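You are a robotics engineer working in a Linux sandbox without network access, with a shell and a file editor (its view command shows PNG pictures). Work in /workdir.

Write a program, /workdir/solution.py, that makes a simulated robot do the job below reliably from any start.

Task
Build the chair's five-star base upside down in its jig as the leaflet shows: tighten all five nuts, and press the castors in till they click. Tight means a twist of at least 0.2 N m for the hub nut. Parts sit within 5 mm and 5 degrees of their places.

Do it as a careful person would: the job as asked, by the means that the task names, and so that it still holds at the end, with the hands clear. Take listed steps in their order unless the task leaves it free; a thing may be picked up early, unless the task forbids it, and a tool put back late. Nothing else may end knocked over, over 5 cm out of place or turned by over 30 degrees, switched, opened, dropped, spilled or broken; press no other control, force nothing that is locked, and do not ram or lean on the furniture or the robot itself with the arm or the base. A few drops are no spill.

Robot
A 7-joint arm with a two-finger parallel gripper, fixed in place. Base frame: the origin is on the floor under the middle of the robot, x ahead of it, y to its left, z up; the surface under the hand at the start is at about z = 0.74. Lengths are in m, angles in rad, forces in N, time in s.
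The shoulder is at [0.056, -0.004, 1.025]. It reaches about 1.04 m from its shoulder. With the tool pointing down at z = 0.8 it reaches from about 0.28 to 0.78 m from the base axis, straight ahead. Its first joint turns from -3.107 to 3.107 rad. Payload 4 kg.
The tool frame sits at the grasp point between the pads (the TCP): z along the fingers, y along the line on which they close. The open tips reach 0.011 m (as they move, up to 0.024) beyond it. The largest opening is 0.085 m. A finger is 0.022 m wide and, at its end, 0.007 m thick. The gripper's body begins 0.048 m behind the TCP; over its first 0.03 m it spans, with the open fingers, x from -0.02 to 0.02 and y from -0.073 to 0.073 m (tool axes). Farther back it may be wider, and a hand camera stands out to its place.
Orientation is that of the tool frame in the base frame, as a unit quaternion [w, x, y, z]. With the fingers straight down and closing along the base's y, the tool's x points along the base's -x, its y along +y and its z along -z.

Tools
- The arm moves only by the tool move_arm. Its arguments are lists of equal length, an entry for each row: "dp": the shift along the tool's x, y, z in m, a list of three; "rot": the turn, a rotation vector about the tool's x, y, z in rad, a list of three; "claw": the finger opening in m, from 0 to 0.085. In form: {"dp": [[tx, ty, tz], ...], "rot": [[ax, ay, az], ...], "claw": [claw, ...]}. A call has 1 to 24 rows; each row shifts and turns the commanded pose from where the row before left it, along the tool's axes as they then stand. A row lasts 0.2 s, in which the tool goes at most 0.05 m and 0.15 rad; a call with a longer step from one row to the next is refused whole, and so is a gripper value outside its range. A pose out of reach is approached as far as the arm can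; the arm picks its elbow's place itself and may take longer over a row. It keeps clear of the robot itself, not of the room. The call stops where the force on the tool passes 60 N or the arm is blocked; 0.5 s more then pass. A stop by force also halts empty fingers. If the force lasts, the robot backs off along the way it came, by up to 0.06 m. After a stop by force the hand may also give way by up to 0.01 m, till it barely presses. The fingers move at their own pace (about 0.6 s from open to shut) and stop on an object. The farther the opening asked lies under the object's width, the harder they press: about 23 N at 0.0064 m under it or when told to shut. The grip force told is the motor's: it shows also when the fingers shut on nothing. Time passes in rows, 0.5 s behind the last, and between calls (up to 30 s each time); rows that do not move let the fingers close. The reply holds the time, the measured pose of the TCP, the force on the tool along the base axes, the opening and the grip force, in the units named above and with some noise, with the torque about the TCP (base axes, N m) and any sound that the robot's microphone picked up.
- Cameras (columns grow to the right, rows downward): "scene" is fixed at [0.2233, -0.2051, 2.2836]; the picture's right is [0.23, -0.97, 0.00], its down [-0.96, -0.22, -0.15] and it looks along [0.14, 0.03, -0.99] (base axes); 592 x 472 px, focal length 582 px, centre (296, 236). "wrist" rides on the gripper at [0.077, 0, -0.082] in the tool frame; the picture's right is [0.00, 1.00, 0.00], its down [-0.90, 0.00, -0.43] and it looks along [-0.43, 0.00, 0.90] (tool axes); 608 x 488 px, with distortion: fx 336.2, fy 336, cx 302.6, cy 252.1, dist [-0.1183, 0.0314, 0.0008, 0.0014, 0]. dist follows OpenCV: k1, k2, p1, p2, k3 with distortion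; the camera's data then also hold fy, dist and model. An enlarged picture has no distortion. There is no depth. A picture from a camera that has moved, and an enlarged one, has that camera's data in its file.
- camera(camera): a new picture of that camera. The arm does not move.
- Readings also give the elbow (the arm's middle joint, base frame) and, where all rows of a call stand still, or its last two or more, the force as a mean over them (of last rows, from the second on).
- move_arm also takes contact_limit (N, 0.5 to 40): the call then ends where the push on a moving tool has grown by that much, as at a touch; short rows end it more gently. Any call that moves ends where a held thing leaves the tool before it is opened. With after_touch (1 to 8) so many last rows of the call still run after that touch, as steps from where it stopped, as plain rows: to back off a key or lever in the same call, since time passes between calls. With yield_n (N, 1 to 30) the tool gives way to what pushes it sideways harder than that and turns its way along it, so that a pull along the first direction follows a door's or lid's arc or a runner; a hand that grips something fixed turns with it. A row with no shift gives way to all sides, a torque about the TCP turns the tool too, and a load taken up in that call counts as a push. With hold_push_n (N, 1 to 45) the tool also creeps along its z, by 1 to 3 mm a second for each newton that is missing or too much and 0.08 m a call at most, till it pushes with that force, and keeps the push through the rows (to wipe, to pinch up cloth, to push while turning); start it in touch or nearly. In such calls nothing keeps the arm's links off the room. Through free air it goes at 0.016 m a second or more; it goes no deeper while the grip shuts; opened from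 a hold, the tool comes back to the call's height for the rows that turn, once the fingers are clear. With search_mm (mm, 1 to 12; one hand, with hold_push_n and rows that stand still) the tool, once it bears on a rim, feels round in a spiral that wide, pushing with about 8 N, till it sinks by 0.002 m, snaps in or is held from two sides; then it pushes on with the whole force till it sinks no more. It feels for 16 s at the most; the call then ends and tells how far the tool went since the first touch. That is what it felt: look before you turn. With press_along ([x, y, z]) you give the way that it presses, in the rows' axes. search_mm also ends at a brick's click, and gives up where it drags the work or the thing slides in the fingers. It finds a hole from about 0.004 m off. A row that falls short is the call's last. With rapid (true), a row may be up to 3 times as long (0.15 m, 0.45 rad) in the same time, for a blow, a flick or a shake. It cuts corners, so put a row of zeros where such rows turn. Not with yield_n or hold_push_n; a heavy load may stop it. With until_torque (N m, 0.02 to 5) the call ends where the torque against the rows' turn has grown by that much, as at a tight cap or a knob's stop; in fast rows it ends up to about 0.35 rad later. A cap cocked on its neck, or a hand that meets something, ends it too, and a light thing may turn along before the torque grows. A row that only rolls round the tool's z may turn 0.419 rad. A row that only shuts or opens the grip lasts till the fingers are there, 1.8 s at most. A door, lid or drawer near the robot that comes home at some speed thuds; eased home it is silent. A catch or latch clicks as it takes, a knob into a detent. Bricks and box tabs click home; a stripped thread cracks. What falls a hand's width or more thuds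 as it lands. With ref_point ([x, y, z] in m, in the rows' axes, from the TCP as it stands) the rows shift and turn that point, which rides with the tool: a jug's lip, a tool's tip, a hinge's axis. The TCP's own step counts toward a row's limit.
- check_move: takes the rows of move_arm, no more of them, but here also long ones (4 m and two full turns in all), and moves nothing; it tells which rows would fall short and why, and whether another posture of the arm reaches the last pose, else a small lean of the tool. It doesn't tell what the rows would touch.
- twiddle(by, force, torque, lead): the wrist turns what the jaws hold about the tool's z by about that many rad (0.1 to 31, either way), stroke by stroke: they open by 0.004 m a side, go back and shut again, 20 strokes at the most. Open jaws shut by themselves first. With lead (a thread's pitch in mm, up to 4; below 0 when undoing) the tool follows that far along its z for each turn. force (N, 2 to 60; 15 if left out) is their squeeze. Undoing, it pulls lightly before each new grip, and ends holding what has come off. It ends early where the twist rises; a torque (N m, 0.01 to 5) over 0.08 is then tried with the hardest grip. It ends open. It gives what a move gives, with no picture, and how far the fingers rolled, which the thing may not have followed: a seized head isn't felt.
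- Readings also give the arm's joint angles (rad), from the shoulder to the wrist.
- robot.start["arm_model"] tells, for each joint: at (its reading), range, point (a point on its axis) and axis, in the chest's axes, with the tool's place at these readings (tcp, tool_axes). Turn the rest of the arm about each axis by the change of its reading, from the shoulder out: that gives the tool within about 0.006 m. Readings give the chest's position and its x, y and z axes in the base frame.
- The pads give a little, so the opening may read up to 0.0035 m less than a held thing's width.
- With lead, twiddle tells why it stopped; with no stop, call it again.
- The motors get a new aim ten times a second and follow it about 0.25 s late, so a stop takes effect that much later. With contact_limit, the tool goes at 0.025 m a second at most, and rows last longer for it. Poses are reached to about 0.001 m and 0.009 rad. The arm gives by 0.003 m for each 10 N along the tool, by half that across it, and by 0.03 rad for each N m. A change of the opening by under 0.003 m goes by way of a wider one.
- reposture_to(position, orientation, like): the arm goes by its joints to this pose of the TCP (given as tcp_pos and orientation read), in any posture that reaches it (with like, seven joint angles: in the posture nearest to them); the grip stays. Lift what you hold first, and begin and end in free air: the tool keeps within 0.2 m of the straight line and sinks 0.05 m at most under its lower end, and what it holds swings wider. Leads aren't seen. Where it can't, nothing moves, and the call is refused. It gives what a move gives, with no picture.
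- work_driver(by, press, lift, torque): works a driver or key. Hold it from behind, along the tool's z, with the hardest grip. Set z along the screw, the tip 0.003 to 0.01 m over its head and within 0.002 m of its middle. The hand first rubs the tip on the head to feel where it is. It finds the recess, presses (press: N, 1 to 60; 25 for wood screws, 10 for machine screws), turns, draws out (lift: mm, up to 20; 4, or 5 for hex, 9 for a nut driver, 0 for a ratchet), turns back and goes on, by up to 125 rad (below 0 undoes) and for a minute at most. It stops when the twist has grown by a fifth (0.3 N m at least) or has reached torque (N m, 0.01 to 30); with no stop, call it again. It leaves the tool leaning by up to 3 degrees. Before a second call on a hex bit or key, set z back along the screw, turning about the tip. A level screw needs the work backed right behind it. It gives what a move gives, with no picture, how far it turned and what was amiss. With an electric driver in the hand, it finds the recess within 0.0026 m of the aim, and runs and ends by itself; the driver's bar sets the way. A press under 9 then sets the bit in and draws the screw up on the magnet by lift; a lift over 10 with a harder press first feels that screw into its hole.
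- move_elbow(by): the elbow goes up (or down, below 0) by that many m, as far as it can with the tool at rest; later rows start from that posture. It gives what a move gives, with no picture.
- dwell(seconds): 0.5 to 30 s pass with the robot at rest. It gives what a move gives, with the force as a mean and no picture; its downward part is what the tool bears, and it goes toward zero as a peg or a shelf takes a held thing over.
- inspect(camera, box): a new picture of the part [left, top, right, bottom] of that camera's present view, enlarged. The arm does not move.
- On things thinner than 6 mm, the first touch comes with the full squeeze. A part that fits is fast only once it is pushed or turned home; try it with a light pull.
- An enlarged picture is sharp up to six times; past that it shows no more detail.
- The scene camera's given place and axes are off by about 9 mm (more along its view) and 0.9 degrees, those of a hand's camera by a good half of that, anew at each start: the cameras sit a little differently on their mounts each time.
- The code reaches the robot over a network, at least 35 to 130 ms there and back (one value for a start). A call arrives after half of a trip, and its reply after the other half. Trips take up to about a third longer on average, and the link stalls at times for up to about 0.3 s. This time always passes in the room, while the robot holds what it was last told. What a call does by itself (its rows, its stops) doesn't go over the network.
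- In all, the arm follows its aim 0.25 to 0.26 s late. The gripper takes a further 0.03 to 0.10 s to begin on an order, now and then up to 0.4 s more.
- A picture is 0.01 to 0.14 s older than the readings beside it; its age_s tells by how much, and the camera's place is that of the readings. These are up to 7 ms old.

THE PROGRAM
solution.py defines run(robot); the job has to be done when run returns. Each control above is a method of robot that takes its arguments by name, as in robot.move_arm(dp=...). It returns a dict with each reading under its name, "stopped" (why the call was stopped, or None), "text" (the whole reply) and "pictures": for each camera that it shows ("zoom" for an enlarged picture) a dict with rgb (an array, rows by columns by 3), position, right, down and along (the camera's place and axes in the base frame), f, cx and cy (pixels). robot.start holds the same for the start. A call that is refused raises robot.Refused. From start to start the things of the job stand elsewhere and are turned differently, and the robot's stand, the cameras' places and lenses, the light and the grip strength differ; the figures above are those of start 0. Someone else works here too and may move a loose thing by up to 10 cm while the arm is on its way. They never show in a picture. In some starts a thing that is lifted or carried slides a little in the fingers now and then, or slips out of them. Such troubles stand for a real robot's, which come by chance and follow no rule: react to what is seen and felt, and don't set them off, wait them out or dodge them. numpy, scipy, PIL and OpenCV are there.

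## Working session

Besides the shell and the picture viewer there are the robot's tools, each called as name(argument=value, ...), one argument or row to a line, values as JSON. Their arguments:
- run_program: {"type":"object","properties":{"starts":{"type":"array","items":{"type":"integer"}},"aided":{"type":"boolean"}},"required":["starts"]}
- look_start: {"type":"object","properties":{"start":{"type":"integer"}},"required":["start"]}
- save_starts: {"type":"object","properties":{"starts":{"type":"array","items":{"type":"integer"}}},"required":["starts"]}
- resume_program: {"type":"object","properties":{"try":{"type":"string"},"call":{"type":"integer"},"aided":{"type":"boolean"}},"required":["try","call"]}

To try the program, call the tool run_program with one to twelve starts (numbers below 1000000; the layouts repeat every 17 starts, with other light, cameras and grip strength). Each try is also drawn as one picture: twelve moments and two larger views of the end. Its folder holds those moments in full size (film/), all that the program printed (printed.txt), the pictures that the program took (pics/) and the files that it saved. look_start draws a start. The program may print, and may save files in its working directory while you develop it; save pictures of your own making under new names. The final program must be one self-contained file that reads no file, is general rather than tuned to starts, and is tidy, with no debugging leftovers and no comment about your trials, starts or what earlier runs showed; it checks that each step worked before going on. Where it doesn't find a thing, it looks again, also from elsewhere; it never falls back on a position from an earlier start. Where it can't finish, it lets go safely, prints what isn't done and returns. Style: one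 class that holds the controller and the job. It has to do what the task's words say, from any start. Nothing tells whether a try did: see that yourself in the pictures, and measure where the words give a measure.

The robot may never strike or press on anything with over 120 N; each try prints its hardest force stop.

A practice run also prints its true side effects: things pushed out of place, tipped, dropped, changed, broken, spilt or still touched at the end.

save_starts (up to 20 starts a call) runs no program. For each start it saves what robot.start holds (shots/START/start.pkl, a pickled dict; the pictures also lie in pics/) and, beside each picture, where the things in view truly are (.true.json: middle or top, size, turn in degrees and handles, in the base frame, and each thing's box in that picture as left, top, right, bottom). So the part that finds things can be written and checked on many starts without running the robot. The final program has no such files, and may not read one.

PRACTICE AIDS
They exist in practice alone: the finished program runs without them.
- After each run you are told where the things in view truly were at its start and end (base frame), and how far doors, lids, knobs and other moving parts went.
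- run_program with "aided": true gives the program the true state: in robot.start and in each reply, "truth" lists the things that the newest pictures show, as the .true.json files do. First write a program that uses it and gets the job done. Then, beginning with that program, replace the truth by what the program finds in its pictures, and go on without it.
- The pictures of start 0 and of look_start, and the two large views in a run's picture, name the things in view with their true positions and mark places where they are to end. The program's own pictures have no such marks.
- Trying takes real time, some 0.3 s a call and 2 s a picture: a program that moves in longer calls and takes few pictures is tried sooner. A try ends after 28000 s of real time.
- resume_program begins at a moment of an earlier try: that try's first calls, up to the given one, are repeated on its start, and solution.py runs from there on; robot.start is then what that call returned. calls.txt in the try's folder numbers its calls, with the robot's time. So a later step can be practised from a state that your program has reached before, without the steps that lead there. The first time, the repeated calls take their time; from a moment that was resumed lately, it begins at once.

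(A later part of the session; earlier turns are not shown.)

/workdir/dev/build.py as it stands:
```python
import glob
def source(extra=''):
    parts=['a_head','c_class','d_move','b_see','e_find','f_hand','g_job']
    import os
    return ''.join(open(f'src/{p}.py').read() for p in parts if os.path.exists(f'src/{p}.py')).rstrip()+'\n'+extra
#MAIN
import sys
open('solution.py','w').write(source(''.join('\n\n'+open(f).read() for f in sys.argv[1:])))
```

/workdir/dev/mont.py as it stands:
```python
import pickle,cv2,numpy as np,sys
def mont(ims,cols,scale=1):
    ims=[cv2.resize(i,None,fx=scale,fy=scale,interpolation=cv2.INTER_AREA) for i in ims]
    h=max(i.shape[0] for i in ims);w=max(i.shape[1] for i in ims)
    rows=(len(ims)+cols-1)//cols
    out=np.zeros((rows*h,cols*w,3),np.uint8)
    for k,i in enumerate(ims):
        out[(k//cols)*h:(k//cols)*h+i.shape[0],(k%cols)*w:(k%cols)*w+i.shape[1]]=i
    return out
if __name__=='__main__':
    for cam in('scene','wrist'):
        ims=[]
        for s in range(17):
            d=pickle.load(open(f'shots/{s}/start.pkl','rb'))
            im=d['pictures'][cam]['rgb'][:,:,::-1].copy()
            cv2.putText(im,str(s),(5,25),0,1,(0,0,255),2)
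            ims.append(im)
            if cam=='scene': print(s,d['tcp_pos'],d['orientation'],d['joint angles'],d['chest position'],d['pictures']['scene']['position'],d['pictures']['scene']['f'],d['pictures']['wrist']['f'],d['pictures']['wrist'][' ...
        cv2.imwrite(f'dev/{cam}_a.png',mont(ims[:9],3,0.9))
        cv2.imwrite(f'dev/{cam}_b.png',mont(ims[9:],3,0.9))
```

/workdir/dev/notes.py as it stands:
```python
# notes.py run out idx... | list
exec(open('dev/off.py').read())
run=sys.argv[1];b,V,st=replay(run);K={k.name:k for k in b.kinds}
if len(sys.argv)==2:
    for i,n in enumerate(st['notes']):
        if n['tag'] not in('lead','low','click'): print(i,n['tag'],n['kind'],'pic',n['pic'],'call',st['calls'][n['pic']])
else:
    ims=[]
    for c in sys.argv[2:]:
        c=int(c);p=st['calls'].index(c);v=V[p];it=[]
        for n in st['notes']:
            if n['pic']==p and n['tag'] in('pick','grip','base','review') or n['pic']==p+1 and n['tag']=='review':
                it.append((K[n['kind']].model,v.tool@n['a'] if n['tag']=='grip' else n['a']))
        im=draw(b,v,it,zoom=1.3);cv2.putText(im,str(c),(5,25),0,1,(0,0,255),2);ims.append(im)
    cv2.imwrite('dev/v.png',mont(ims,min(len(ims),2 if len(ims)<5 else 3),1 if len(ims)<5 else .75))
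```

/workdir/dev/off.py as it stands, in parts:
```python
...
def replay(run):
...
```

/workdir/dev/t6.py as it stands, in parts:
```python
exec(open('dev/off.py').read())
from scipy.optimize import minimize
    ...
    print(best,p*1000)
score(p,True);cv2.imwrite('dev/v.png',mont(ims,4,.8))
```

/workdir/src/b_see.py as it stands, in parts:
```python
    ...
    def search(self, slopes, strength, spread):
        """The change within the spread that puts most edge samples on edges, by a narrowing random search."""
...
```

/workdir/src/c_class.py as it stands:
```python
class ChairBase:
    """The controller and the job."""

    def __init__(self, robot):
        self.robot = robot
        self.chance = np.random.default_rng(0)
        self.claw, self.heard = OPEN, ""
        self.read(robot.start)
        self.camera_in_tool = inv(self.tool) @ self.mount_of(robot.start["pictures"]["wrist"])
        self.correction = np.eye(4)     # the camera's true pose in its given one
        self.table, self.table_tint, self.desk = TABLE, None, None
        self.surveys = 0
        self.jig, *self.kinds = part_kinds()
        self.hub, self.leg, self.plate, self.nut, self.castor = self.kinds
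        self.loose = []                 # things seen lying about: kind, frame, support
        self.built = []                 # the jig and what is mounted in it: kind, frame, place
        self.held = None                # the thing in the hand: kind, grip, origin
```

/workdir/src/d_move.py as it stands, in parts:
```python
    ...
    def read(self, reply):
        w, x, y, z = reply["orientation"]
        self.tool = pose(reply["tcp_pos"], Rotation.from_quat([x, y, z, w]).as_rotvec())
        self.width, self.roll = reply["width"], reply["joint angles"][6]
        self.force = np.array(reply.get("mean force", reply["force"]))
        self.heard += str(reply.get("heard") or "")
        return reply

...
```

```bash
cd /workdir; for s in 1 2 3 4 5 6 7 8 9 10; do echo "== $s"; grep -h "heard\|stopped" runs/020_start$s/log.txt | grep -v "heard snap stopped None" | cut -c1-260; done; echo; grep -h twiddle runs/020_start*/log.txt | grep -v None | grep -o "([0-9.]*, .*)" | sort -n -t'(' -k2 | awk 'NR<6||NR>45'; grep -h "review" runs/020_start*/log.txt | grep castor | cut -c1-120 | sort -k12 | head -60
```

```text
== 1
   71.0 #33   move_arm: heard None stopped stopped in row 4: the arm was blocked; the commanded pose is now the measured one F [-0.2, 0.5, -6.5] at [0.7122, -0.5027, 0.7847] q [-0.51, 1.246, 0.319, 0.649, -0.155, 0.848, -0.33]
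== 2
  262.7 #159   move_arm: heard None stopped stopped in row 2: the force on the tool changed by as much as was asked; the commanded pose now lies on the row's line, as far along as the tool got F [-0.4, -1.1, 0.9] at [0.5106, 0.5008, 0.7882] q [0.784, 1.129, -0
  498.6 #285   move_arm: heard None stopped stopped in row 4: the held thing left the tool; the commanded pose is now the measured one F [-0.1, 1.0, 0.2] at [0.4233, 0.4834, 0.7984] q [0.963, 0.932, 0.082, 1.203, -0.079, 1.007, -2.438]
 2213.7 #838   move_arm: heard thud stopped stopped in row 20: the held thing left the tool; the commanded pose is now the measured one F [0.5, -0.4, -1.1] at [0.3382, -0.0775, 0.9397] q [0.499, 0.129, 1.114, 2.201, -0.4, 0.942, -1.201]
== 3
  469.2 #308   move_arm: heard None stopped stopped in row 1: the force on the tool changed by as much as was asked; the commanded pose now lies on the row's line, as far along as the tool got F [-0.3, 0.1, -0.6] at [0.628, -0.111, 0.8332] q [-0.333, 0.857, -0
== 4
   77.1 #36   move_arm: heard None stopped stopped in row 4: the arm was blocked; the commanded pose is now the measured one F [-0.1, 0.4, -5.5] at [0.8108, -0.3188, 0.7836] q [-0.403, 1.243, 0.073, 0.618, -0.152, 0.902, 0.183]
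 1474.0 #528   move_arm: heard None stopped stopped in row 1: the force on the tool changed by as much as was asked; the commanded pose now lies on the row's line, as far along as the tool got F [-0.5, -1.3, -0.3] at [0.5557, -0.0128, 0.8323] q [-0.044, 0.681,
 1763.2 #603   move_arm: heard thud stopped stopped in row 8: the held thing left the tool; the commanded pose is now the measured one F [0.2, 1.3, 0.8] at [0.6291, -0.2862, 0.9212] q [-0.288, 1.157, 0.599, 0.368, -0.339, 1.854, 0.888]
 1853.5 #648   move_arm: heard thud stopped stopped in row 24: the held thing left the tool; the commanded pose is now the measured one F [0.5, 1.1, -0.8] at [0.7779, -0.1509, 0.9211] q [-0.108, 1.044, 0.012, 0.586, 0.227, 1.34, 2.199]
== 5
   75.7 #38   move_arm: heard None stopped stopped in row 4: the arm was blocked; the commanded pose is now the measured one F [1.0, -0.5, -0.3] at [0.7665, -0.4943, 0.7795] q [-0.682, 1.342, -0.11, 0.464, -0.054, 0.846, 0.339]
  219.6 #134   move_arm: heard None stopped stopped in row 5: the force on the tool changed by as much as was asked; the commanded pose now lies on the row's line, as far along as the tool got F [2.0, 1.8, -3.2] at [0.6916, -0.0639, 0.8224] q [0.023, 0.981, 0.
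  252.5 #153   move_arm: heard None stopped stopped in row 7: the held thing left the tool; the commanded pose is now the measured one F [1.3, -1.6, 1.6] at [0.5502, 0.2046, 0.8589] q [0.513, 0.703, 0.197, 1.478, -0.147, 0.972, -1.682]
 2028.1 #763   move_arm: heard thud stopped stopped in row 10: the held thing left the tool; the commanded pose is now the measured one F [3.1, 2.6, 0.2] at [0.423, -0.3504, 0.956] q [-0.492, 0.534, 0.611, 1.541, -0.531, 1.168, -1.529]
== 6
   73.8 #34   move_arm: heard None stopped stopped in row 4: the arm was blocked; the commanded pose is now the measured one F [-0.1, -0.9, -4.8] at [0.78, -0.4423, 0.7803] q [-0.634, 1.265, -0.148, 0.642, 0.021, 0.742, 0.236]
  185.5 #109   move_arm: heard None stopped stopped in row 4: the held thing left the tool; the commanded pose is now the measured one F [0.4, 0.0, -0.8] at [0.6072, 0.2807, 0.7971] q [0.632, 0.969, 0.349, 1.162, -0.335, 1.061, -2.009]
 1009.6 #440   move_arm: heard None stopped stopped in row 1: the force on the tool changed by as much as was asked; the commanded pose now lies on the row's line, as far along as the tool got F [-1.3, -0.4, -0.7] at [0.6273, -0.0888, 0.8323] q [-0.096, 0.82, 
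 1689.2 #558   move_arm: heard thud stopped stopped in row 24: the held thing left the tool; the commanded pose is now the measured one F [1.6, 2.0, 0.5] at [0.5033, -0.4082, 0.9242] q [-0.658, 1.162, 0.394, 0.337, -0.274, 1.979, 0.278]
== 7
 1459.1 #520   move_arm: heard None stopped stopped in row 1: the force on the tool changed by as much as was asked; the commanded pose now lies on the row's line, as far along as the tool got F [-0.2, 1.0, -0.6] at [0.5557, -0.2125, 0.8322] q [-0.361, 0.759, 
 1670.3 #548   move_arm: heard None stopped stopped in row 7: the held thing left the tool; the commanded pose is now the measured one F [1.4, 1.2, 0.7] at [0.3516, -0.6506, 0.9219] q [-1.302, 1.178, 0.178, 0.333, -0.583, 1.648, -1.548]
== 8
   85.9 #44   move_arm: heard None stopped stopped in row 4: the arm was blocked; the commanded pose is now the measured one F [0.3, -0.3, -4.6] at [0.7351, -0.5494, 0.7796] q [-0.632, 1.286, -0.065, 0.658, 0.429, 0.632, -0.583]
   88.5 #45   move_arm: heard None stopped stopped in row 11: the held thing left the tool; the commanded pose is now the measured one F [1.8, 1.4, -0.6] at [0.7036, -0.3781, 0.8618] q [-0.401, 0.862, 0.072, 1.356, 0.524, 0.365, -0.82]
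 1283.4 #526   move_arm: heard None stopped stopped in row 1: the force on the tool changed by as much as was asked; the commanded pose now lies on the row's line, as far along as the tool got F [-1.6, -0.4, -1.7] at [0.5576, -0.0881, 0.833] q [-0.143, 0.73, 0
 1507.7 #566   move_arm: heard None stopped stopped in row 1: the force on the tool changed by as much as was asked; the commanded pose now lies on the row's line, as far along as the tool got F [0.1, -1.6, 0.8] at [0.5554, -0.2126, 0.8333] q [-0.339, 0.791, 0
== 9
   80.0 #40   move_arm: heard None stopped stopped in row 4: the arm was blocked; the commanded pose is now the measured one F [-0.1, -1.1, -0.8] at [0.7699, -0.5005, 0.7791] q [-0.614, 1.379, -0.199, 0.384, 0.344, 0.897, -0.305]
  882.5 #478   move_arm: heard None stopped stopped in row 1: the force on the tool changed by as much as was asked; the commanded pose now lies on the row's line, as far along as the tool got F [0.1, 0.1, 0.3] at [0.5096, -0.1507, 0.8346] q [-0.241, 0.628, 0.
== 10
  379.6 #226   move_arm: heard None stopped stopped in row 12: the force on the tool changed by as much as was asked; the commanded pose now lies on the row's line, as far along as the tool got F [0.0, -0.1, -1.4] at [0.5303, -0.0125, 0.7908] q [0.11, 0.714, 0
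 1440.3 #502   move_arm: heard None stopped stopped in row 1: the force on the tool changed by as much as was asked; the commanded pose now lies on the row's line, as far along as the tool got F [0.8, -0.5, -0.4] at [0.5554, -0.2126, 0.8314] q [-0.339, 0.798, 

(31.782, 'the grip shut on nothing')
(37.001, 'the twist at the wrist rose to the torque asked for')
(37.001, 'the twist at the wrist rose to the torque asked for')
(37.175, 'the twist at the wrist rose to the torque asked for')
(37.367, 'the twist at the wrist rose to the torque asked for')
(38.275, 'the twist at the wrist rose to the torque asked for')
(38.275, 'the twist at the wrist rose to the torque asked for')
(38.275, 'the twist at the wrist rose to the torque asked for')
(38.361, 'the twist at the wrist rose to the torque asked for')
(38.711, 'the twist at the wrist rose to the torque asked for')
 1908.5 #703 review  castor d [-0.2 -0.8  1.5] r [-0.007 -0.01   0.005] 0.77 w 0.0665
 1985.2 #709 review  castor d [-0.2 -0.4  0.5] r [-0.011 -0.01  -0.013] 0.73 w 0.0663
 1968.8 #712 review  castor d [-0.1 -0.7  0.9] r [-0.001 -0.012  0.   ] 0.78 w 0.0669
 2164.4 #902 review  castor d [0.  0.4 1.1] r [-0.001 -0.012  0.001] 0.78 w 0.0662
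 1858.7 #659 review  castor d [-0.3 -1.1  1.4] r [-0.006 -0.011  0.002] 0.81 w 0.0667
 2000.5 #749 review  castor d [ 0.5 -1.2  1.7] r [-0.007  0.003  0.004] 0.85 w 0.0664
 1938.5 #726 review  castor d [ 0.6 -0.9  1.4] r [-0.008  0.004 -0.006] 0.77 w 0.0655
 1898.8 #712 review  castor d [ 1.3 -2.2  2.2] r [-0.002  0.021 -0.001] 0.77 w 0.0666
 2120.1 #789 review  castor d [ 1.  -0.9  0.9] r [-0.006 -0.    -0.004] 0.72 w 0.0666
 1974.7 #741 review  castor d [0.  0.2 1.1] r [-0.002 -0.006 -0.   ] 0.68 w 0.0663
 1982.4 #766 review  castor d [ 0.8 -1.   1.5] r [-0.003 -0.001  0.   ] 0.81 w 0.0670
 2090.9 #852 review  castor d [0.6 0.4 0.8] r [-0.012 -0.014 -0.001] 0.75 w 0.0665
 2027.2 #752 review  castor d [ 0.9 -0.8  1.6] r [-0.001 -0.003  0.003] 0.79 w 0.0662
 2218.1 #860 review  castor d [ 1.6 -0.3  1.5] r [-0.015 -0.004  0.007] 0.77 w 0.0666
 1946.6 #712 review  castor d [0.9 1.2 1.6] r [ 0.003 -0.007  0.004] 0.8 w 0.0667
 1934.3 #702 review  castor d [ 0.3 -1.3  1.2] r [-0.013 -0.007 -0.005] 0.66 w 0.0656
 1818.1 #648 review  castor d [-0.2 -0.4  1. ] r [-0.008 -0.007 -0.011] 0.81 w 0.0667
 1775.4 #633 review  castor d [ 0.1 -0.1  1.1] r [-0.007 -0.011  0.001] 0.81 w 0.0664
 1927.1 #729 review  castor d [0.6 0.2 0.8] r [ 0.008 -0.011  0.002] 0.78 w 0.0658
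 1844.0 #654 review  castor d [ 0.1 -0.   1.1] r [-0.001 -0.011  0.004] 0.77 w 0.0669
 2049.4 #809 review  castor d [ 0.3 -0.1  0.8] r [-0.001 -0.011  0.012] 0.8 w 0.0660
 1858.3 #686 review  castor d [ 0.3 -0.7  1.2] r [-0.008 -0.011 -0.01 ] 0.76 w 0.0665
 1665.3 #566 review  castor d [-0.4  0.1  0.9] r [ 0.006 -0.013  0.006] 0.78 w 0.0668
 2061.1 #753 review  castor d [0.8 0.4 0.7] r [ 0.009 -0.014  0.015] 0.74 w 0.0666
 1796.6 #621 review  castor d [-0.5  1.   1.5] r [ 0.007 -0.015  0.001] 0.79 w 0.0668
 1685.1 #566 review  castor d [0.2 0.1 0.7] r [ 0.004 -0.015 -0.   ] 0.78 w 0.0668
 2004.7 #744 review  castor d [-0.3 -0.3  1.4] r [ 0.009 -0.017 -0.003] 0.75 w 0.0669
 2019.1 #778 review  castor d [-0.1 -0.8  0.3] r [ 0.003 -0.017 -0.003] 0.83 w 0.0658
 2025.5 #802 review  castor d [-0.2 -0.5  1. ] r [-0.001 -0.018  0.003] 0.75 w 0.0662
 1974.9 #743 review  castor d [-0.  0.  1.] r [ 0.002 -0.018  0.004] 0.83 w 0.0666
 1788.8 #635 review  castor d [0.7 0.2 1.2] r [ 0.006 -0.018  0.008] 0.81 w 0.0667
 1885.1 #710 review  castor d [0.3 0.1 1.2] r [ 0.005 -0.02   0.005] 0.78 w 0.0667
 1868.8 #661 review  castor d [-0.7  0.2  1.1] r [ 0.007 -0.02   0.007] 0.73 w 0.0668
 1712.5 #571 review  castor d [-0.4  1.1  1.1] r [ 0.007 -0.021  0.012] 0.79 w 0.0657
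 1972.7 #756 review  castor d [ 0.  -0.1  1.2] r [ 0.    -0.013  0.002] 0.85 w 0.0665
 1904.1 #697 review  castor d [ 1.4 -3.3  2.2] r [ 0.001  0.041 -0.009] 0.75 w 0.0670
 2028.8 #777 review  castor d [ 0.8 -2.6  1.9] r [ 0.002  0.025 -0.009] 0.71 w 0.0663
 1882.5 #685 review  castor d [ 0.5 -0.2  1.1] r [ 0.005 -0.007  0.   ] 0.82 w 0.0667
 1840.4 #670 review  castor d [ 0.6 -0.4  1.1] r [ 0.008 -0.011  0.001] 0.8 w 0.0666
 2185.0 #824 review  castor d [0.5 1.9 1.2] r [0.006 0.007 0.01 ] 0.76 w 0.0663
 1824.0 #644 review  castor d [1.1 0.2 1. ] r [ 0.011 -0.015  0.008] 0.73 w 0.0664
 1736.1 #591 review  castor d [ 0.5 -0.7  1. ] r [-0.01  -0.015  0.003] 0.8 w 0.0667
 1772.5 #609 review  castor d [ 0.4 -0.8  1. ] r [-0.011 -0.012  0.005] 0.74 w 0.0663
 1954.9 #758 review  castor d [ 1.  -0.4  1. ] r [-0.012 -0.012 -0.   ] 0.75 w 0.0663
```

```bash
cd /workdir && grep -v "lead \|base " runs/020_start5/log.txt | grep -B8 -A3 "on nothing" | cut -c1-190; grep -h twiddle runs/020_start*/log.txt | grep -o "d \[[^]]*\].*([0-9]*" | awk '{gsub(/[\[\]\(]/," "); print $NF, $4}' | sort -n | awk '{a[$1]=a[$1]" "$2} END{for(k in a) print k":"a[k]}'; cat > dev/ev.py <<'E'
exec(open('dev/off.py').read())
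ims=[]
for run in sys.argv[2:]:
    b,V,st=replay(run)
    for e in st['events']:
        if e['kind'] not in sys.argv[1]: continue
        a,c=e['pics']
        for i in range(a,c):
            im=np.ascontiguousarray(V[i].rgb[:,:,::-1]);cv2.putText(im,f'{run[4:]} {i}',(5,25),0,1,(0,0,255),2);ims.append(im)
        print(run,e['kind'],e['frame'][:3,3].round(3),a)
        for t in st['truths'][a+1] or []:
            if e['kind'] in t['name'] and (t['tilt']>6 or e['kind']!='castor'): print('    ',t)
cv2.imwrite('dev/v.png',mont(ims,4,.62))
E
python3 dev/ev.py castor 020_start2 020_start4 020_start5 020_start6 020_start7
```

```text
nut 3: the nut slipped out of the fingers
    nut 0 [(0.322, 0.052, 0.02, 0.79)]
    castor 0 [(0.327, -0.444, -0.0, 0.7), (0.327, -0.523, 0.1, 0.7), (0.327, -0.606, -0.09, 0.68), (0.327, -0.366, -0.08, 0.75), (0.327, -0.684, -0.0, 0.69)]
 1583.4 #579 pick    nut    d [-0.1 -1.4  0. ] r [0.    0.    0.103] 0.62 w 0.0376
 1596.6 #588 grip    nut    d [-1.9 -0.  -0.1] r [ 0.    -0.002 -0.005] 0.6 w 0.0255
 1612.2 #598 low     nut    d [-0.   0.3  0.2] r [ 0.004  0.003 -0.   ] -0.11 w 0.0255
 1681.0 #608 twiddle nut    d [ 0.1 -0.9 27. ] r [-1.79   2.571  0.009] (16.057, None) w 0.0272
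 1749.5 #609 twiddle nut    d [-0.3 -0.7 29.9] r [-1.787  2.573  0.013] (31.765, None) w 0.0256
 1777.7 #610 twiddle nut    d [ 0.8 -0.3 31.5] r [-2.652 -1.683  0.003] (31.782, 'the grip shut on nothing') w 0.0000
 1789.4 #617 review  nut    d [ 0.6 -0.3 -2. ] r [-0.008 -0.011  0.117] 0.68 w 0.0382
nut 3: the nut is not home
 1799.8 #621 pick    castor d [-0.1 -0.   0. ] r [-0.  0.  0.] 0.6 w 0.0661
15: 23.9 24. 24.2 24.6 24.6 24.6 24.8 24.9 25. 25.2 25.3 25.6 26.
16: 22.7 23.1 23.4 23.4 23.4 23.8 23.8 23.9 23.9 24. 24. 24. 24.1 24.2 24.2 24.2 24.3 24.3 24.4 24.5 24.5 24.5 24.5 24.5 24.5 24.6 24.6 24.6 24.6 24.7 24.8 24.9 24.9 25.1 25.3 25.4 27.
28: 22.3
31: 19.5 19.6 20. 20.3 20.7 20.8 20.8 20.8 20.9 20.9 21. 21.1 21.2 21.3 21.4 21.6 21.6 21.8 21.8 21.9 21.9 21.9 21.9 22. 22. 22.1 22.2 22.2 22.3 22.3 22.4 22.4 22.4 22.4 22.4 22.7 22.7 22.7 22.8 22.8 22.9 23. 23.1 23.2 23.6 29.9 31.5
32: 21.3 21.8 23.2
37: 17.9 18.6 18.8 19.4 19.4 19.8 20. 20.5 20.6 20.7 20.7 20.7 20.9 21. 21. 21. 21.1 21.1 21.1 21.1 21.2 21.2 21.3 21.3 21.4 21.4 21.5 21.5 21.7 21.7 21.8 21.9 22. 22.1 22.2 22.3 22.5 22.7 22.7
38: 19.6 20. 20.3 21. 21.6 21.8 22.5 22.6 22.6 22.7
020_start2 castor [ 0.33  -0.095  0.872] 117
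     {'name': 'twin castor', 'centre': [0.322, -0.041, 0.766], 'size': [0.054, 0.052, 0.088], 'yaw': 35.0, 'tilt': 90, 'foot_top_z': [0.74, 0.792]}
020_start4 castor [ 0.647 -0.279  0.854] 80
     {'name': 'twin castor', 'centre': [0.531, -0.273, 0.755], 'size': [0.054, 0.052, 0.088], 'yaw': -168.0, 'tilt': 55, 'foot_top_z': [0.708, 0.803]}
020_start4 castor [ 0.768 -0.136  0.853] 93
     {'name': 'twin castor', 'centre': [0.69, -0.248, 0.766], 'size': [0.054, 0.052, 0.088], 'yaw': -81.0, 'tilt': 98, 'foot_top_z': [0.733, 0.798]}
     {'name': 'twin castor', 'centre': [0.531, -0.273, 0.755], 'size': [0.054, 0.052, 0.088], 'yaw': -168.0, 'tilt': 55, 'foot_top_z': [0.708, 0.803]}
020_start5 castor [ 0.405 -0.358  0.884] 104
     {'name': 'twin castor', 'centre': [0.451, -0.499, 0.755], 'size': [0.054, 0.052, 0.088], 'yaw': 143.0, 'tilt': 55, 'foot_top_z': [0.708, 0.803]}
020_start6 castor [ 0.518 -0.417  0.853] 78
020_start7 castor [ 0.332 -0.656  0.856] 70
```

View /workdir/dev/v.png

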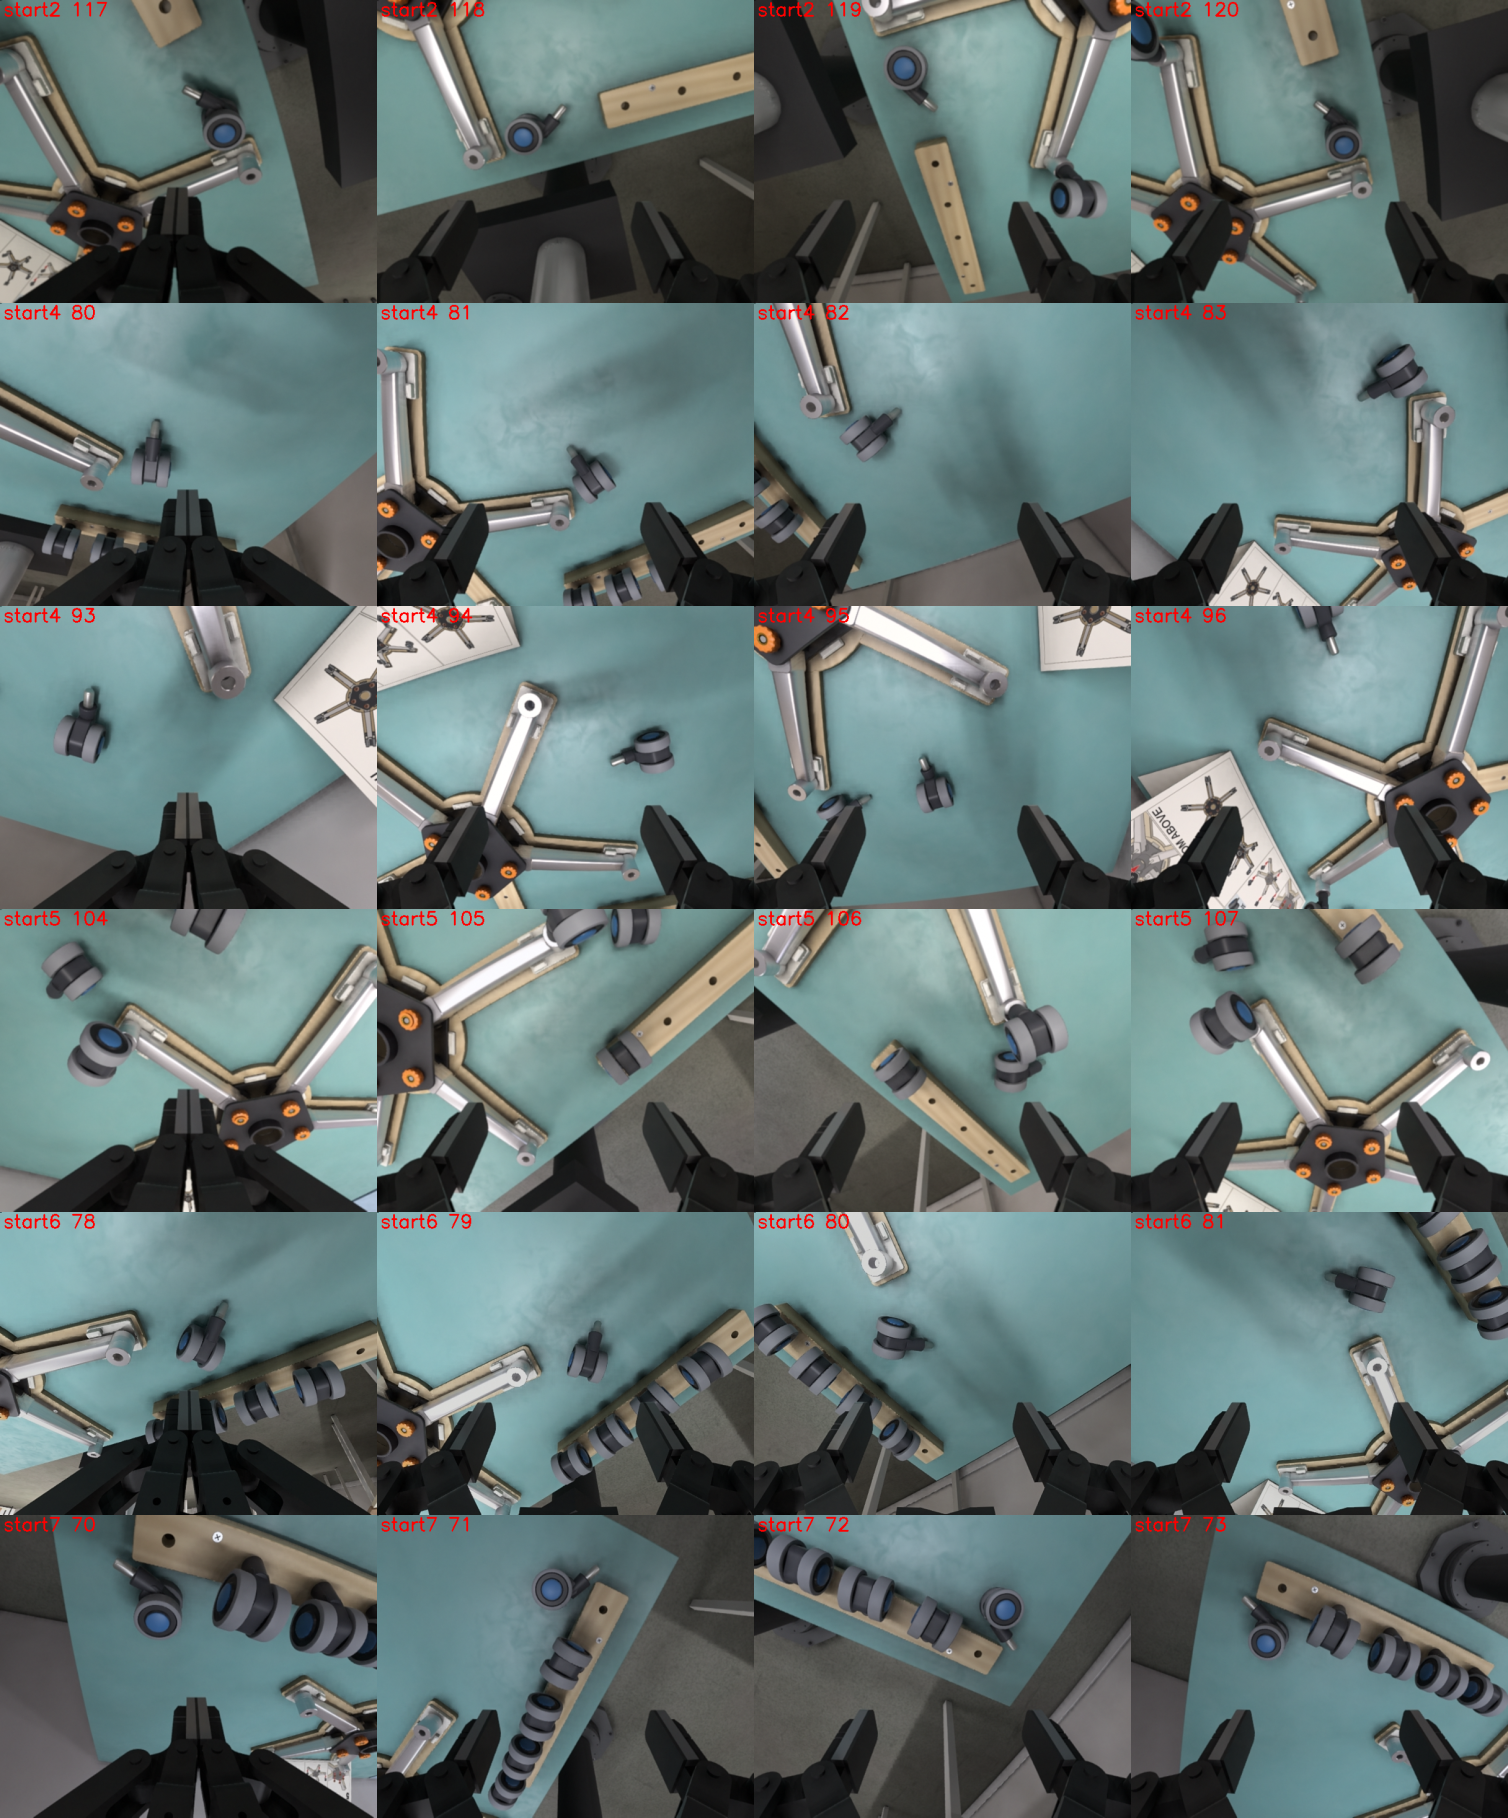

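```bash
cd /workdir && python3 dev/ev.py "nut leg hub" 020_start2 020_start5 020_start6 020_start8 | cut -c1-200 | grep -v "'tilt': 0"; cp dev/v.png dev/v1.png; python3 dev/notes.py 020_start5 579 588 617; grep "leg" runs/020_start4/log.txt | grep -v "lead\|grip\|low" | cut -c1-200
```

```text
020_start2 leg [0.556 0.485 0.77 ] 32
020_start2 leg [0.424 0.405 0.77 ] 54
020_start5 leg [0.563 0.128 0.831] 27
020_start5 nut [0.279 0.059 0.769] 78
     {'name': 'hub nut', 'centre': [0.322, 0.05, 0.747], 'size': [0.026, 0.026, 0.014], 'yaw': -93.0, 'tilt': 180, 'foot_top_z': [0.74, 0.754]}
020_start6 leg [0.593 0.204 0.769] 21
020_start8 hub [ 0.706 -0.381  0.824] 13
    leg 0 [(0.614, 0.483, 1.5, 0.85), (0.467, 0.485, 1.5, 0.85), (0.39, 0.552, 1.47, 0.84), (0.55, 0.48, 1.53, 0.8), (0.707, 0.537, 1.58, 0.8)]
  120.3 #64 pick    leg    d [ 6.7 -5.5  0. ] r [0.    0.    0.003] 0.79 w 0.0426
  121.8 #66 pick    leg    d [ -3.5 203.6   0. ] r [-0.   -0.   -3.13] 0.16 w 0.0426
leg 0: the leg is no longer where it was seen
    leg 0 [(0.614, 0.483, 1.5, 0.88), (0.466, 0.485, 1.5, 0.83), (0.39, 0.552, 1.47, 0.84), (0.55, 0.48, 1.53, 0.88), (0.76, 0.495, 1.59, 0.82)]
  163.2 #83 pick    leg    d [ 0.3 -1.   0. ] r [0. 0. 0.] 0.7 w 0.0416
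  213.0 #116 review  leg    d [-0.4  0.4 -0.9] r [ 0.026 -0.009 -0.   ] 0.72 w 0.0424
  220.9 #119 pick    leg    d [ 0.4 -0.6  0. ] r [ 0.  0. -0.] 0.72 w 0.0424
  270.1 #150 review  leg    d [-0.5 -1.3 -1.5] r [-0.027 -0.009  0.   ] 0.66 w 0.0425
  275.2 #152 pick    leg    d [ 0.6 -0.4  0. ] r [0.    0.    0.001] 0.77 w 0.0425
  320.5 #184 review  leg    d [-0.5 -0.2 -0.5] r [ 0.004 -0.007 -0.005] 0.8 w 0.0423
  328.6 #187 pick    leg    d [ 0.5 -0.5  0. ] r [ 0.  0. -0.] 0.75 w 0.0423
  374.3 #217 review  leg    d [-0.4  0.  -0.4] r [-0.    -0.004  0.005] 0.8 w 0.0420
leg 2: no leg was found where the hand can take it
 1698.5 #566 base    leg    d [ 0.5 -1.7  0. ] r [0.    0.    0.002] 0.65 w 0.0526
 1736.1 #591 base    leg    d [ 0.2 -1.1  0. ] r [0.    0.    0.006] 0.59 w 0.0667
    leg 0 [(0.76, 0.495, 1.58, 0.76)]
    leg 0 [(0.76, 0.494, 1.58, 0.79)]
 1928.3 #684 base    leg    d [0.7 0.2 0. ] r [ 0.     0.    -0.002] 0.68 w 0.0523
 1968.8 #712 base    leg    d [-0.2  0.1  0. ] r [ 0.     0.    -0.003] 0.59 w 0.0669
 1991.6 #726 base    leg    d [ 1.  -0.8  0. ] r [0.    0.    0.003] 0.78 w 0.0524
 2027.2 #752 base    leg    d [0.4 0.2 0. ] r [0.    0.    0.001] 0.74 w 0.0662
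```

View /workdir/dev/v1.png

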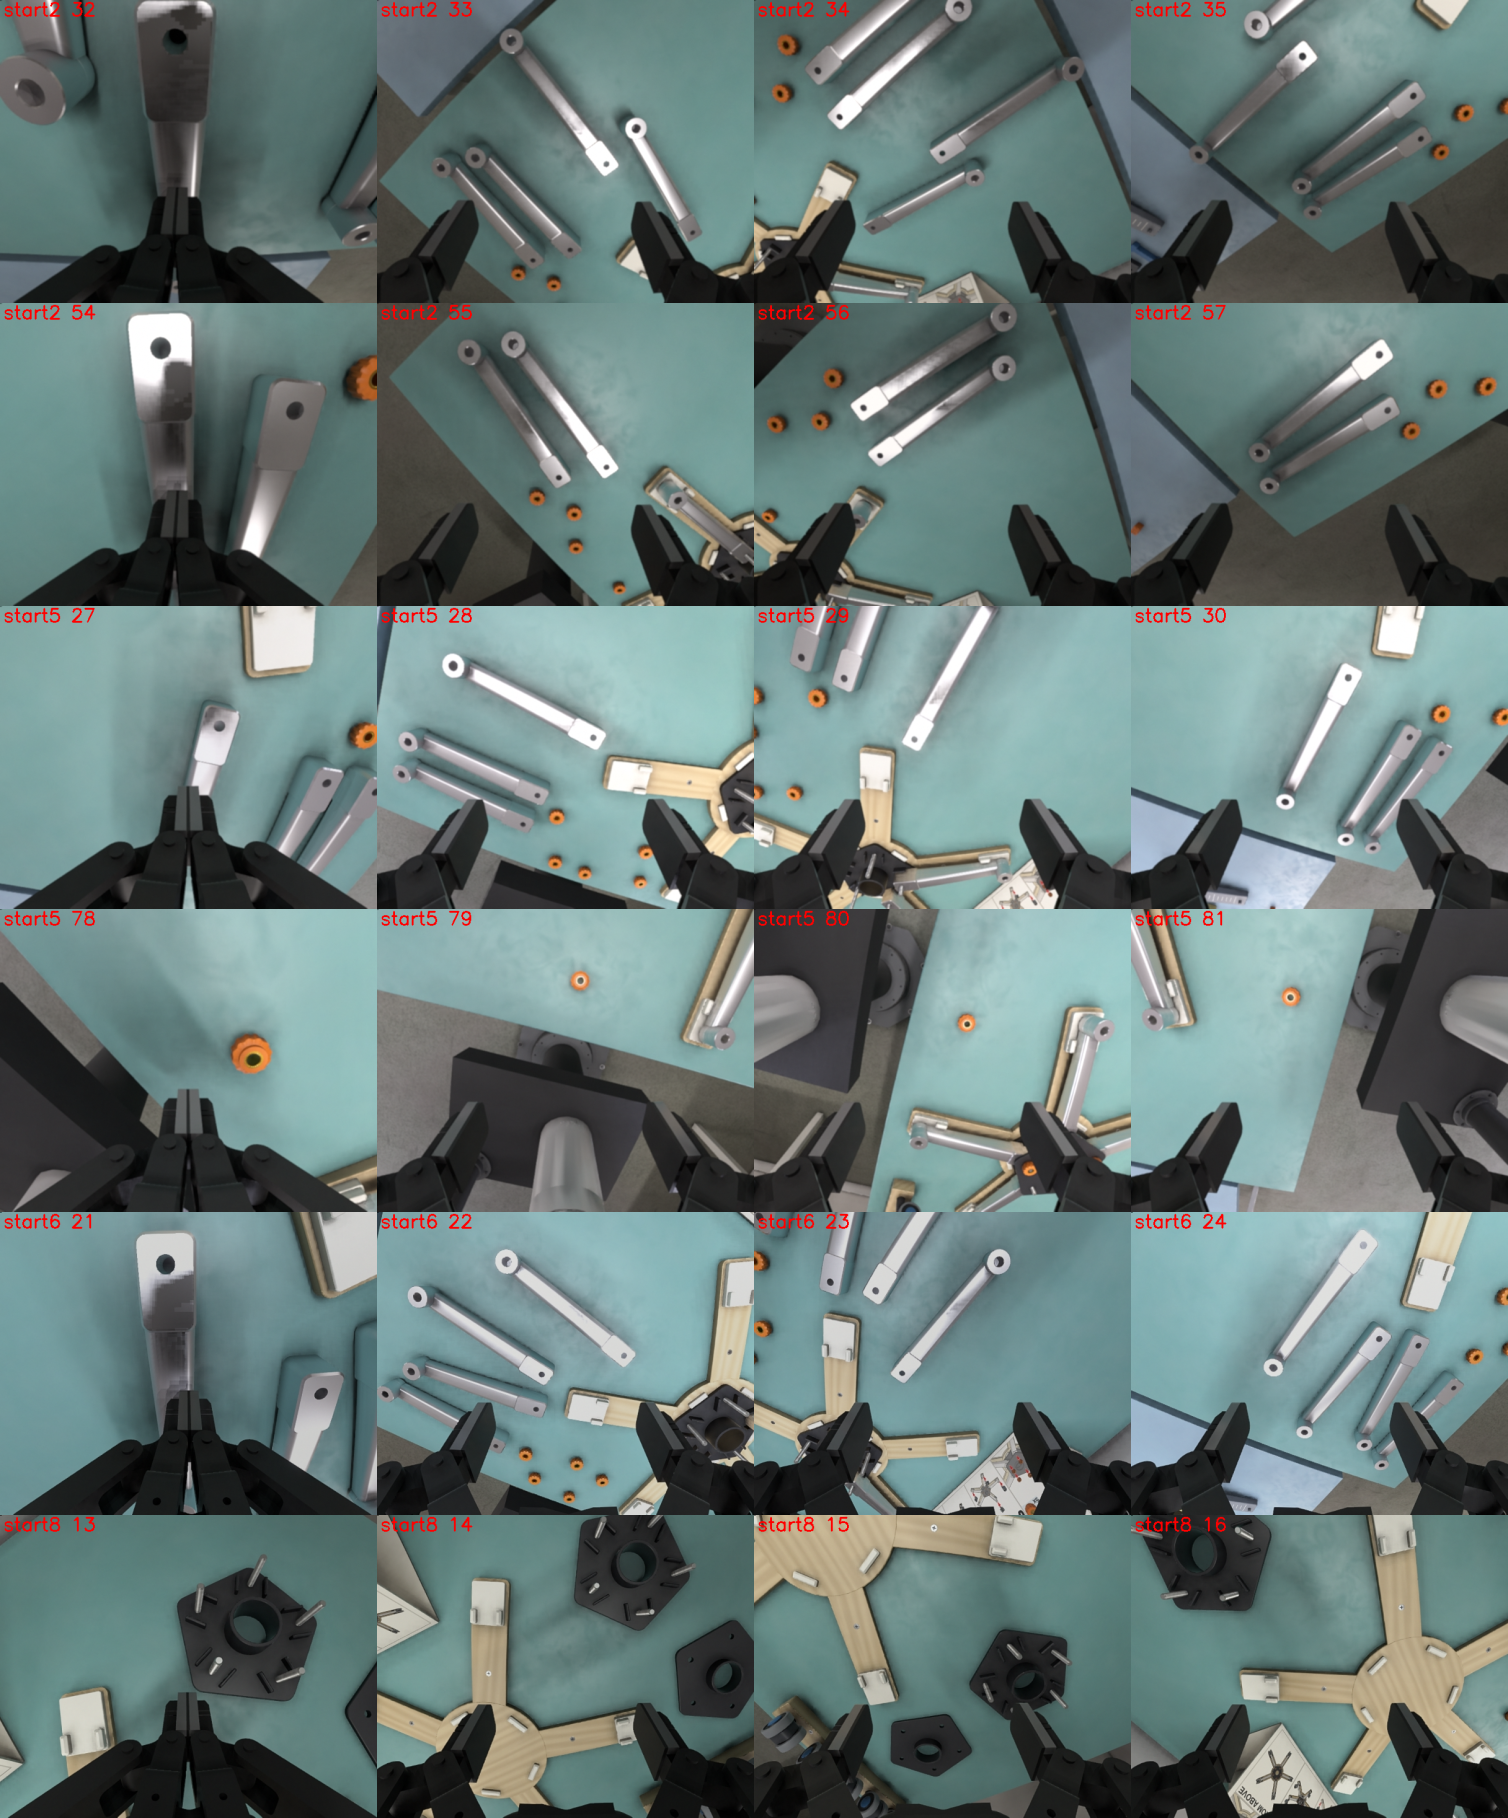

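View /workdir/dev/v.png

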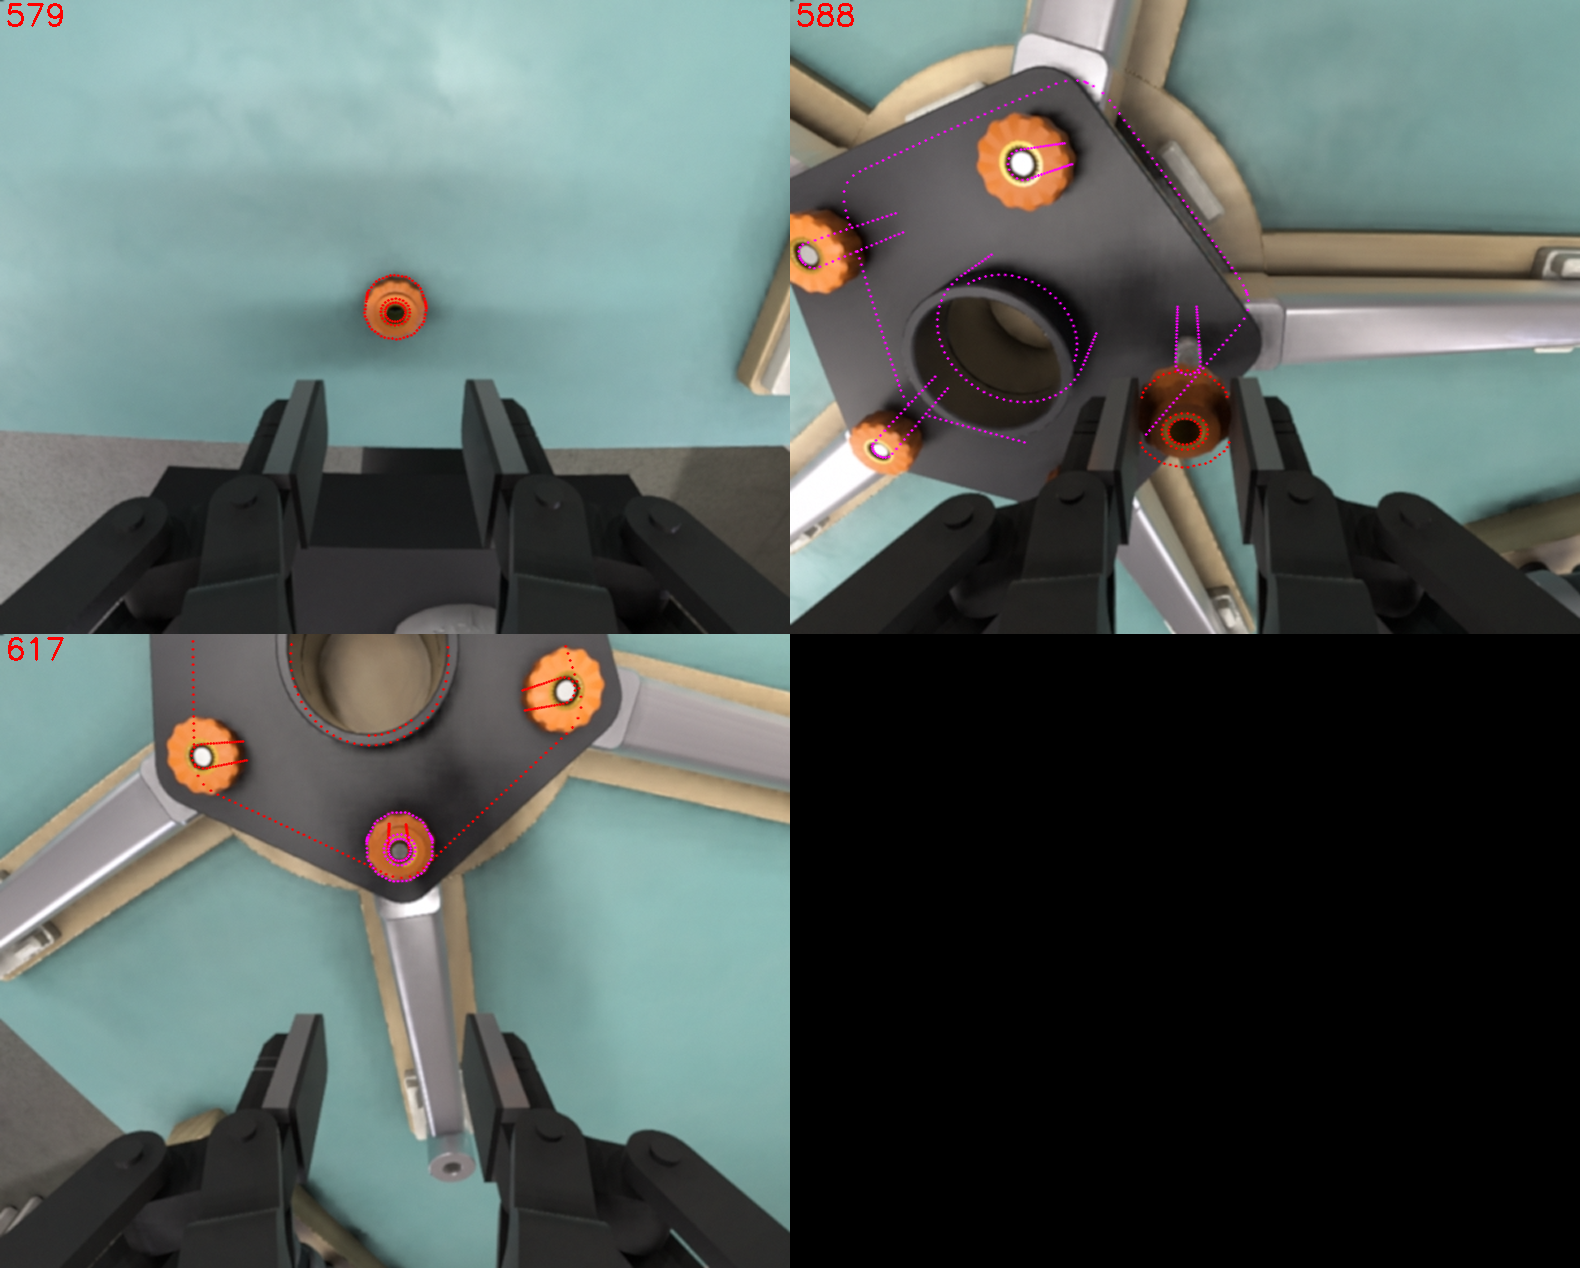

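```bash
cd /workdir && grep -H " grip " runs/020_start*/log.txt | python3 -c "
import sys,re,numpy as np
for l in sys.stdin:
    m=re.search(r'd \[(.*?)\] r \[(.*?)\] ([\d.]+)',l);d=np.array(m[1].split(),float);r=np.array(m[2].split(),float);s=float(m[3])
    if np.linalg.norm(d)>2.8 or np.linalg.norm(r)>.045 or s<.55: print(l.strip()[9:])
"; echo; for s in 1 2 3 4 5 6 7 8 9 10; do python3 - <<E
import re,collections
L=open('runs/020_start$s/log.txt').read().split('\n');out=[];n=0
for l in L:
    if ' pick ' in l: n=0
    if ' base ' in l or (' grip ' in l and 'hub' in l): n+=1
    if ' review ' in l: out.append(l.split()[3][:2]+str(n-1 if 'hub' not in l else n))
print($s,' '.join(out))
E
done; grep "castor" runs/020_start3/log.txt | head -12 | cut -c1-200; python3 dev/notes.py 020_start2 837 $(grep "pick *castor" runs/020_start2/log.txt | tail -1 | grep -o "#[0-9]*" | tr -d '#'); cp dev/v.png dev/v1.png; python3 dev/notes.py 020_start3 571 589
```

```text
start10/log.txt:  300.0 #167 grip    leg    d [ 0.3  0.3 -1. ] r [ 0.005  0.051 -0.002] 0.76 w 0.0280
start2/log.txt:  177.9 #102 grip    leg    d [ 0.6  0.8 -3. ] r [-0.001  0.037  0.008] 0.62 w 0.0286
start2/log.txt:  206.7 #125 grip    leg    d [-0.2  0.5 -1.4] r [-0.001  0.018  0.002] 0.54 w 0.0278
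start2/log.txt: 2208.7 #837 grip    castor d [ 2.4 -0.1 -0.1] r [-0.002  0.008  0.011] 0.19 w 0.0484
start3/log.txt: 1847.4 #661 grip    castor d [-2.6  0.2  1.6] r [-0.005 -0.029  0.02 ] 0.76 w 0.0527
start4/log.txt:  455.4 #277 grip    nut    d [-0.1 -0.4 -3.8] r [-0.001  0.035  0.001] 0.82 w 0.0248
start4/log.txt: 1928.3 #684 grip    castor d [-2.2  0.8  5.4] r [-0.001 -0.064 -0.003] 0.76 w 0.0523
start4/log.txt: 1991.6 #726 grip    castor d [-3.5  0.   5.4] r [-0.003 -0.061 -0.006] 0.77 w 0.0524
start5/log.txt:   80.2 #40 grip    hub    d [ 2.2 -0.1  2.2] r [-0.019  0.103  0.017] 0.84 w 0.0576
start5/log.txt:  184.2 #104 grip    leg    d [ 1.   1.6 -0.3] r [0.002 0.004 0.012] 0.52 w 0.0278
start5/log.txt:  199.3 #118 grip    leg    d [ 0.3 -0.6 -0. ] r [ 0.     0.002 -0.001] 0.54 w 0.0278
start5/log.txt:  499.2 #301 grip    clamp plate d [-0.3 -0.1  3.6] r [ 0.009 -0.001 -0.08 ] 0.86 w 0.0575

1 hu1 le1 le1 le1 le1 le1 cl1 nu1 nu2 nu2 nu1 nu1 ca1 ca3 ca1 ca1 ca2
2 hu1 le6 le1 le1 le1 le1 cl1 nu1 nu2 nu1 nu1 nu2 ca1 ca1 ca1 ca1
3 hu1 le1 le1 le1 le1 le1 cl1 nu1 nu1 nu3 nu1 nu1 ca1 ca1 ca1 ca1 ca1
4 hu1 le1 le1 le1 le1 cl1 nu3 nu1 nu6 nu1 nu1 ca1 ca1 ca1
5 hu1 le1 le2 le1 le1 le1 cl1 nu3 nu1 nu2 nu3 nu1 ca1 ca1 ca1 ca1
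6 hu1 le1 le1 le1 le1 le1 cl1 nu2 nu2 nu1 nu1 nu1 ca1 ca1 ca3 ca1
7 hu1 le1 le1 le2 le1 le1 cl1 nu1 nu3 nu2 nu1 nu1 ca2 ca2 ca1 ca1
8 hu1 le1 le1 le2 le1 le1 cl1 nu2 nu1 nu1 nu1 nu1 ca1 ca1 ca1 ca1 ca1
9 hu1 le1 le1 le1 le1 le1 cl1 nu2 nu7 nu1 nu1 nu3 ca1 ca1 ca1 ca1 ca1
10 hu1 le1 le1 le1 le1 le1 cl1 nu1 nu1 nu1 nu1 nu1 ca1 ca1 ca1 ca1 ca1
    castor 0 [(0.327, -0.446, -0.0, 0.86), (0.327, -0.525, 0.09, 0.81), (0.327, -0.607, -0.1, 0.78), (0.328, -0.367, -0.09, 0.71), (0.325, -0.687, 0.05, 0.62)]
 1603.8 #529 pick    castor d [0.8 1.7 0. ] r [ 0.003 -0.    -0.056] 0.58 w 0.0665
 1625.9 #540 grip    castor d [-0.8 -0.2  1.1] r [ 0.002 -0.011  0.012] 0.76 w 0.0526
 1632.8 #545 lead    castor d [ 0.7 -0.4 21.9] r [ 0.005 -0.002 -0.   ] 0.44 w 0.0526
 1634.6 #546 lead    castor d [-0.7  0.1 20.9] r [-0.004  0.001 -0.   ] 0.2 w 0.0526
 1636.3 #547 lead    castor d [-0.6  0.4 20.2] r [ 0.004  0.002 -0.   ] 1.75 w 0.0526
 1638.1 #548 lead    castor d [-0.8  0.6 17.2] r [-0.004 -0.001  0.   ] 1.02 w 0.0526
 1639.8 #549 lead    castor d [-0.7  0.7 17. ] r [-0.002  0.     0.001] 1.01 w 0.0526
 1641.3 #550 click   castor d [-0.6  0.2  5.9] r [0.001 0.003 0.001] 0.3 w 0.0526
 1642.5 #551 click   castor d [-0.3  0.   5.1] r [0.003 0.002 0.004] -0.06 w 0.0526
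 1643.6 #552 click   castor d [-0.3  0.   4.8] r [0.003 0.002 0.004] 0.5 w 0.0526
 1644.8 #553 click   castor d [-0.3  0.2  2.9] r [0.003 0.002 0.004] 0.25 w 0.0526Traceback (most recent call last):
  File "<string>", line 4, in <module>
    m=re.search(r'd \[(.*?)\] r \[(.*?)\] ([\d.]+)',l);d=np.array(m[1].split(),float);r=np.array(m[2].split(),float);s=float(m[3])
                                                                  ~^^^
TypeError: 'NoneType' object is not subscriptable
```

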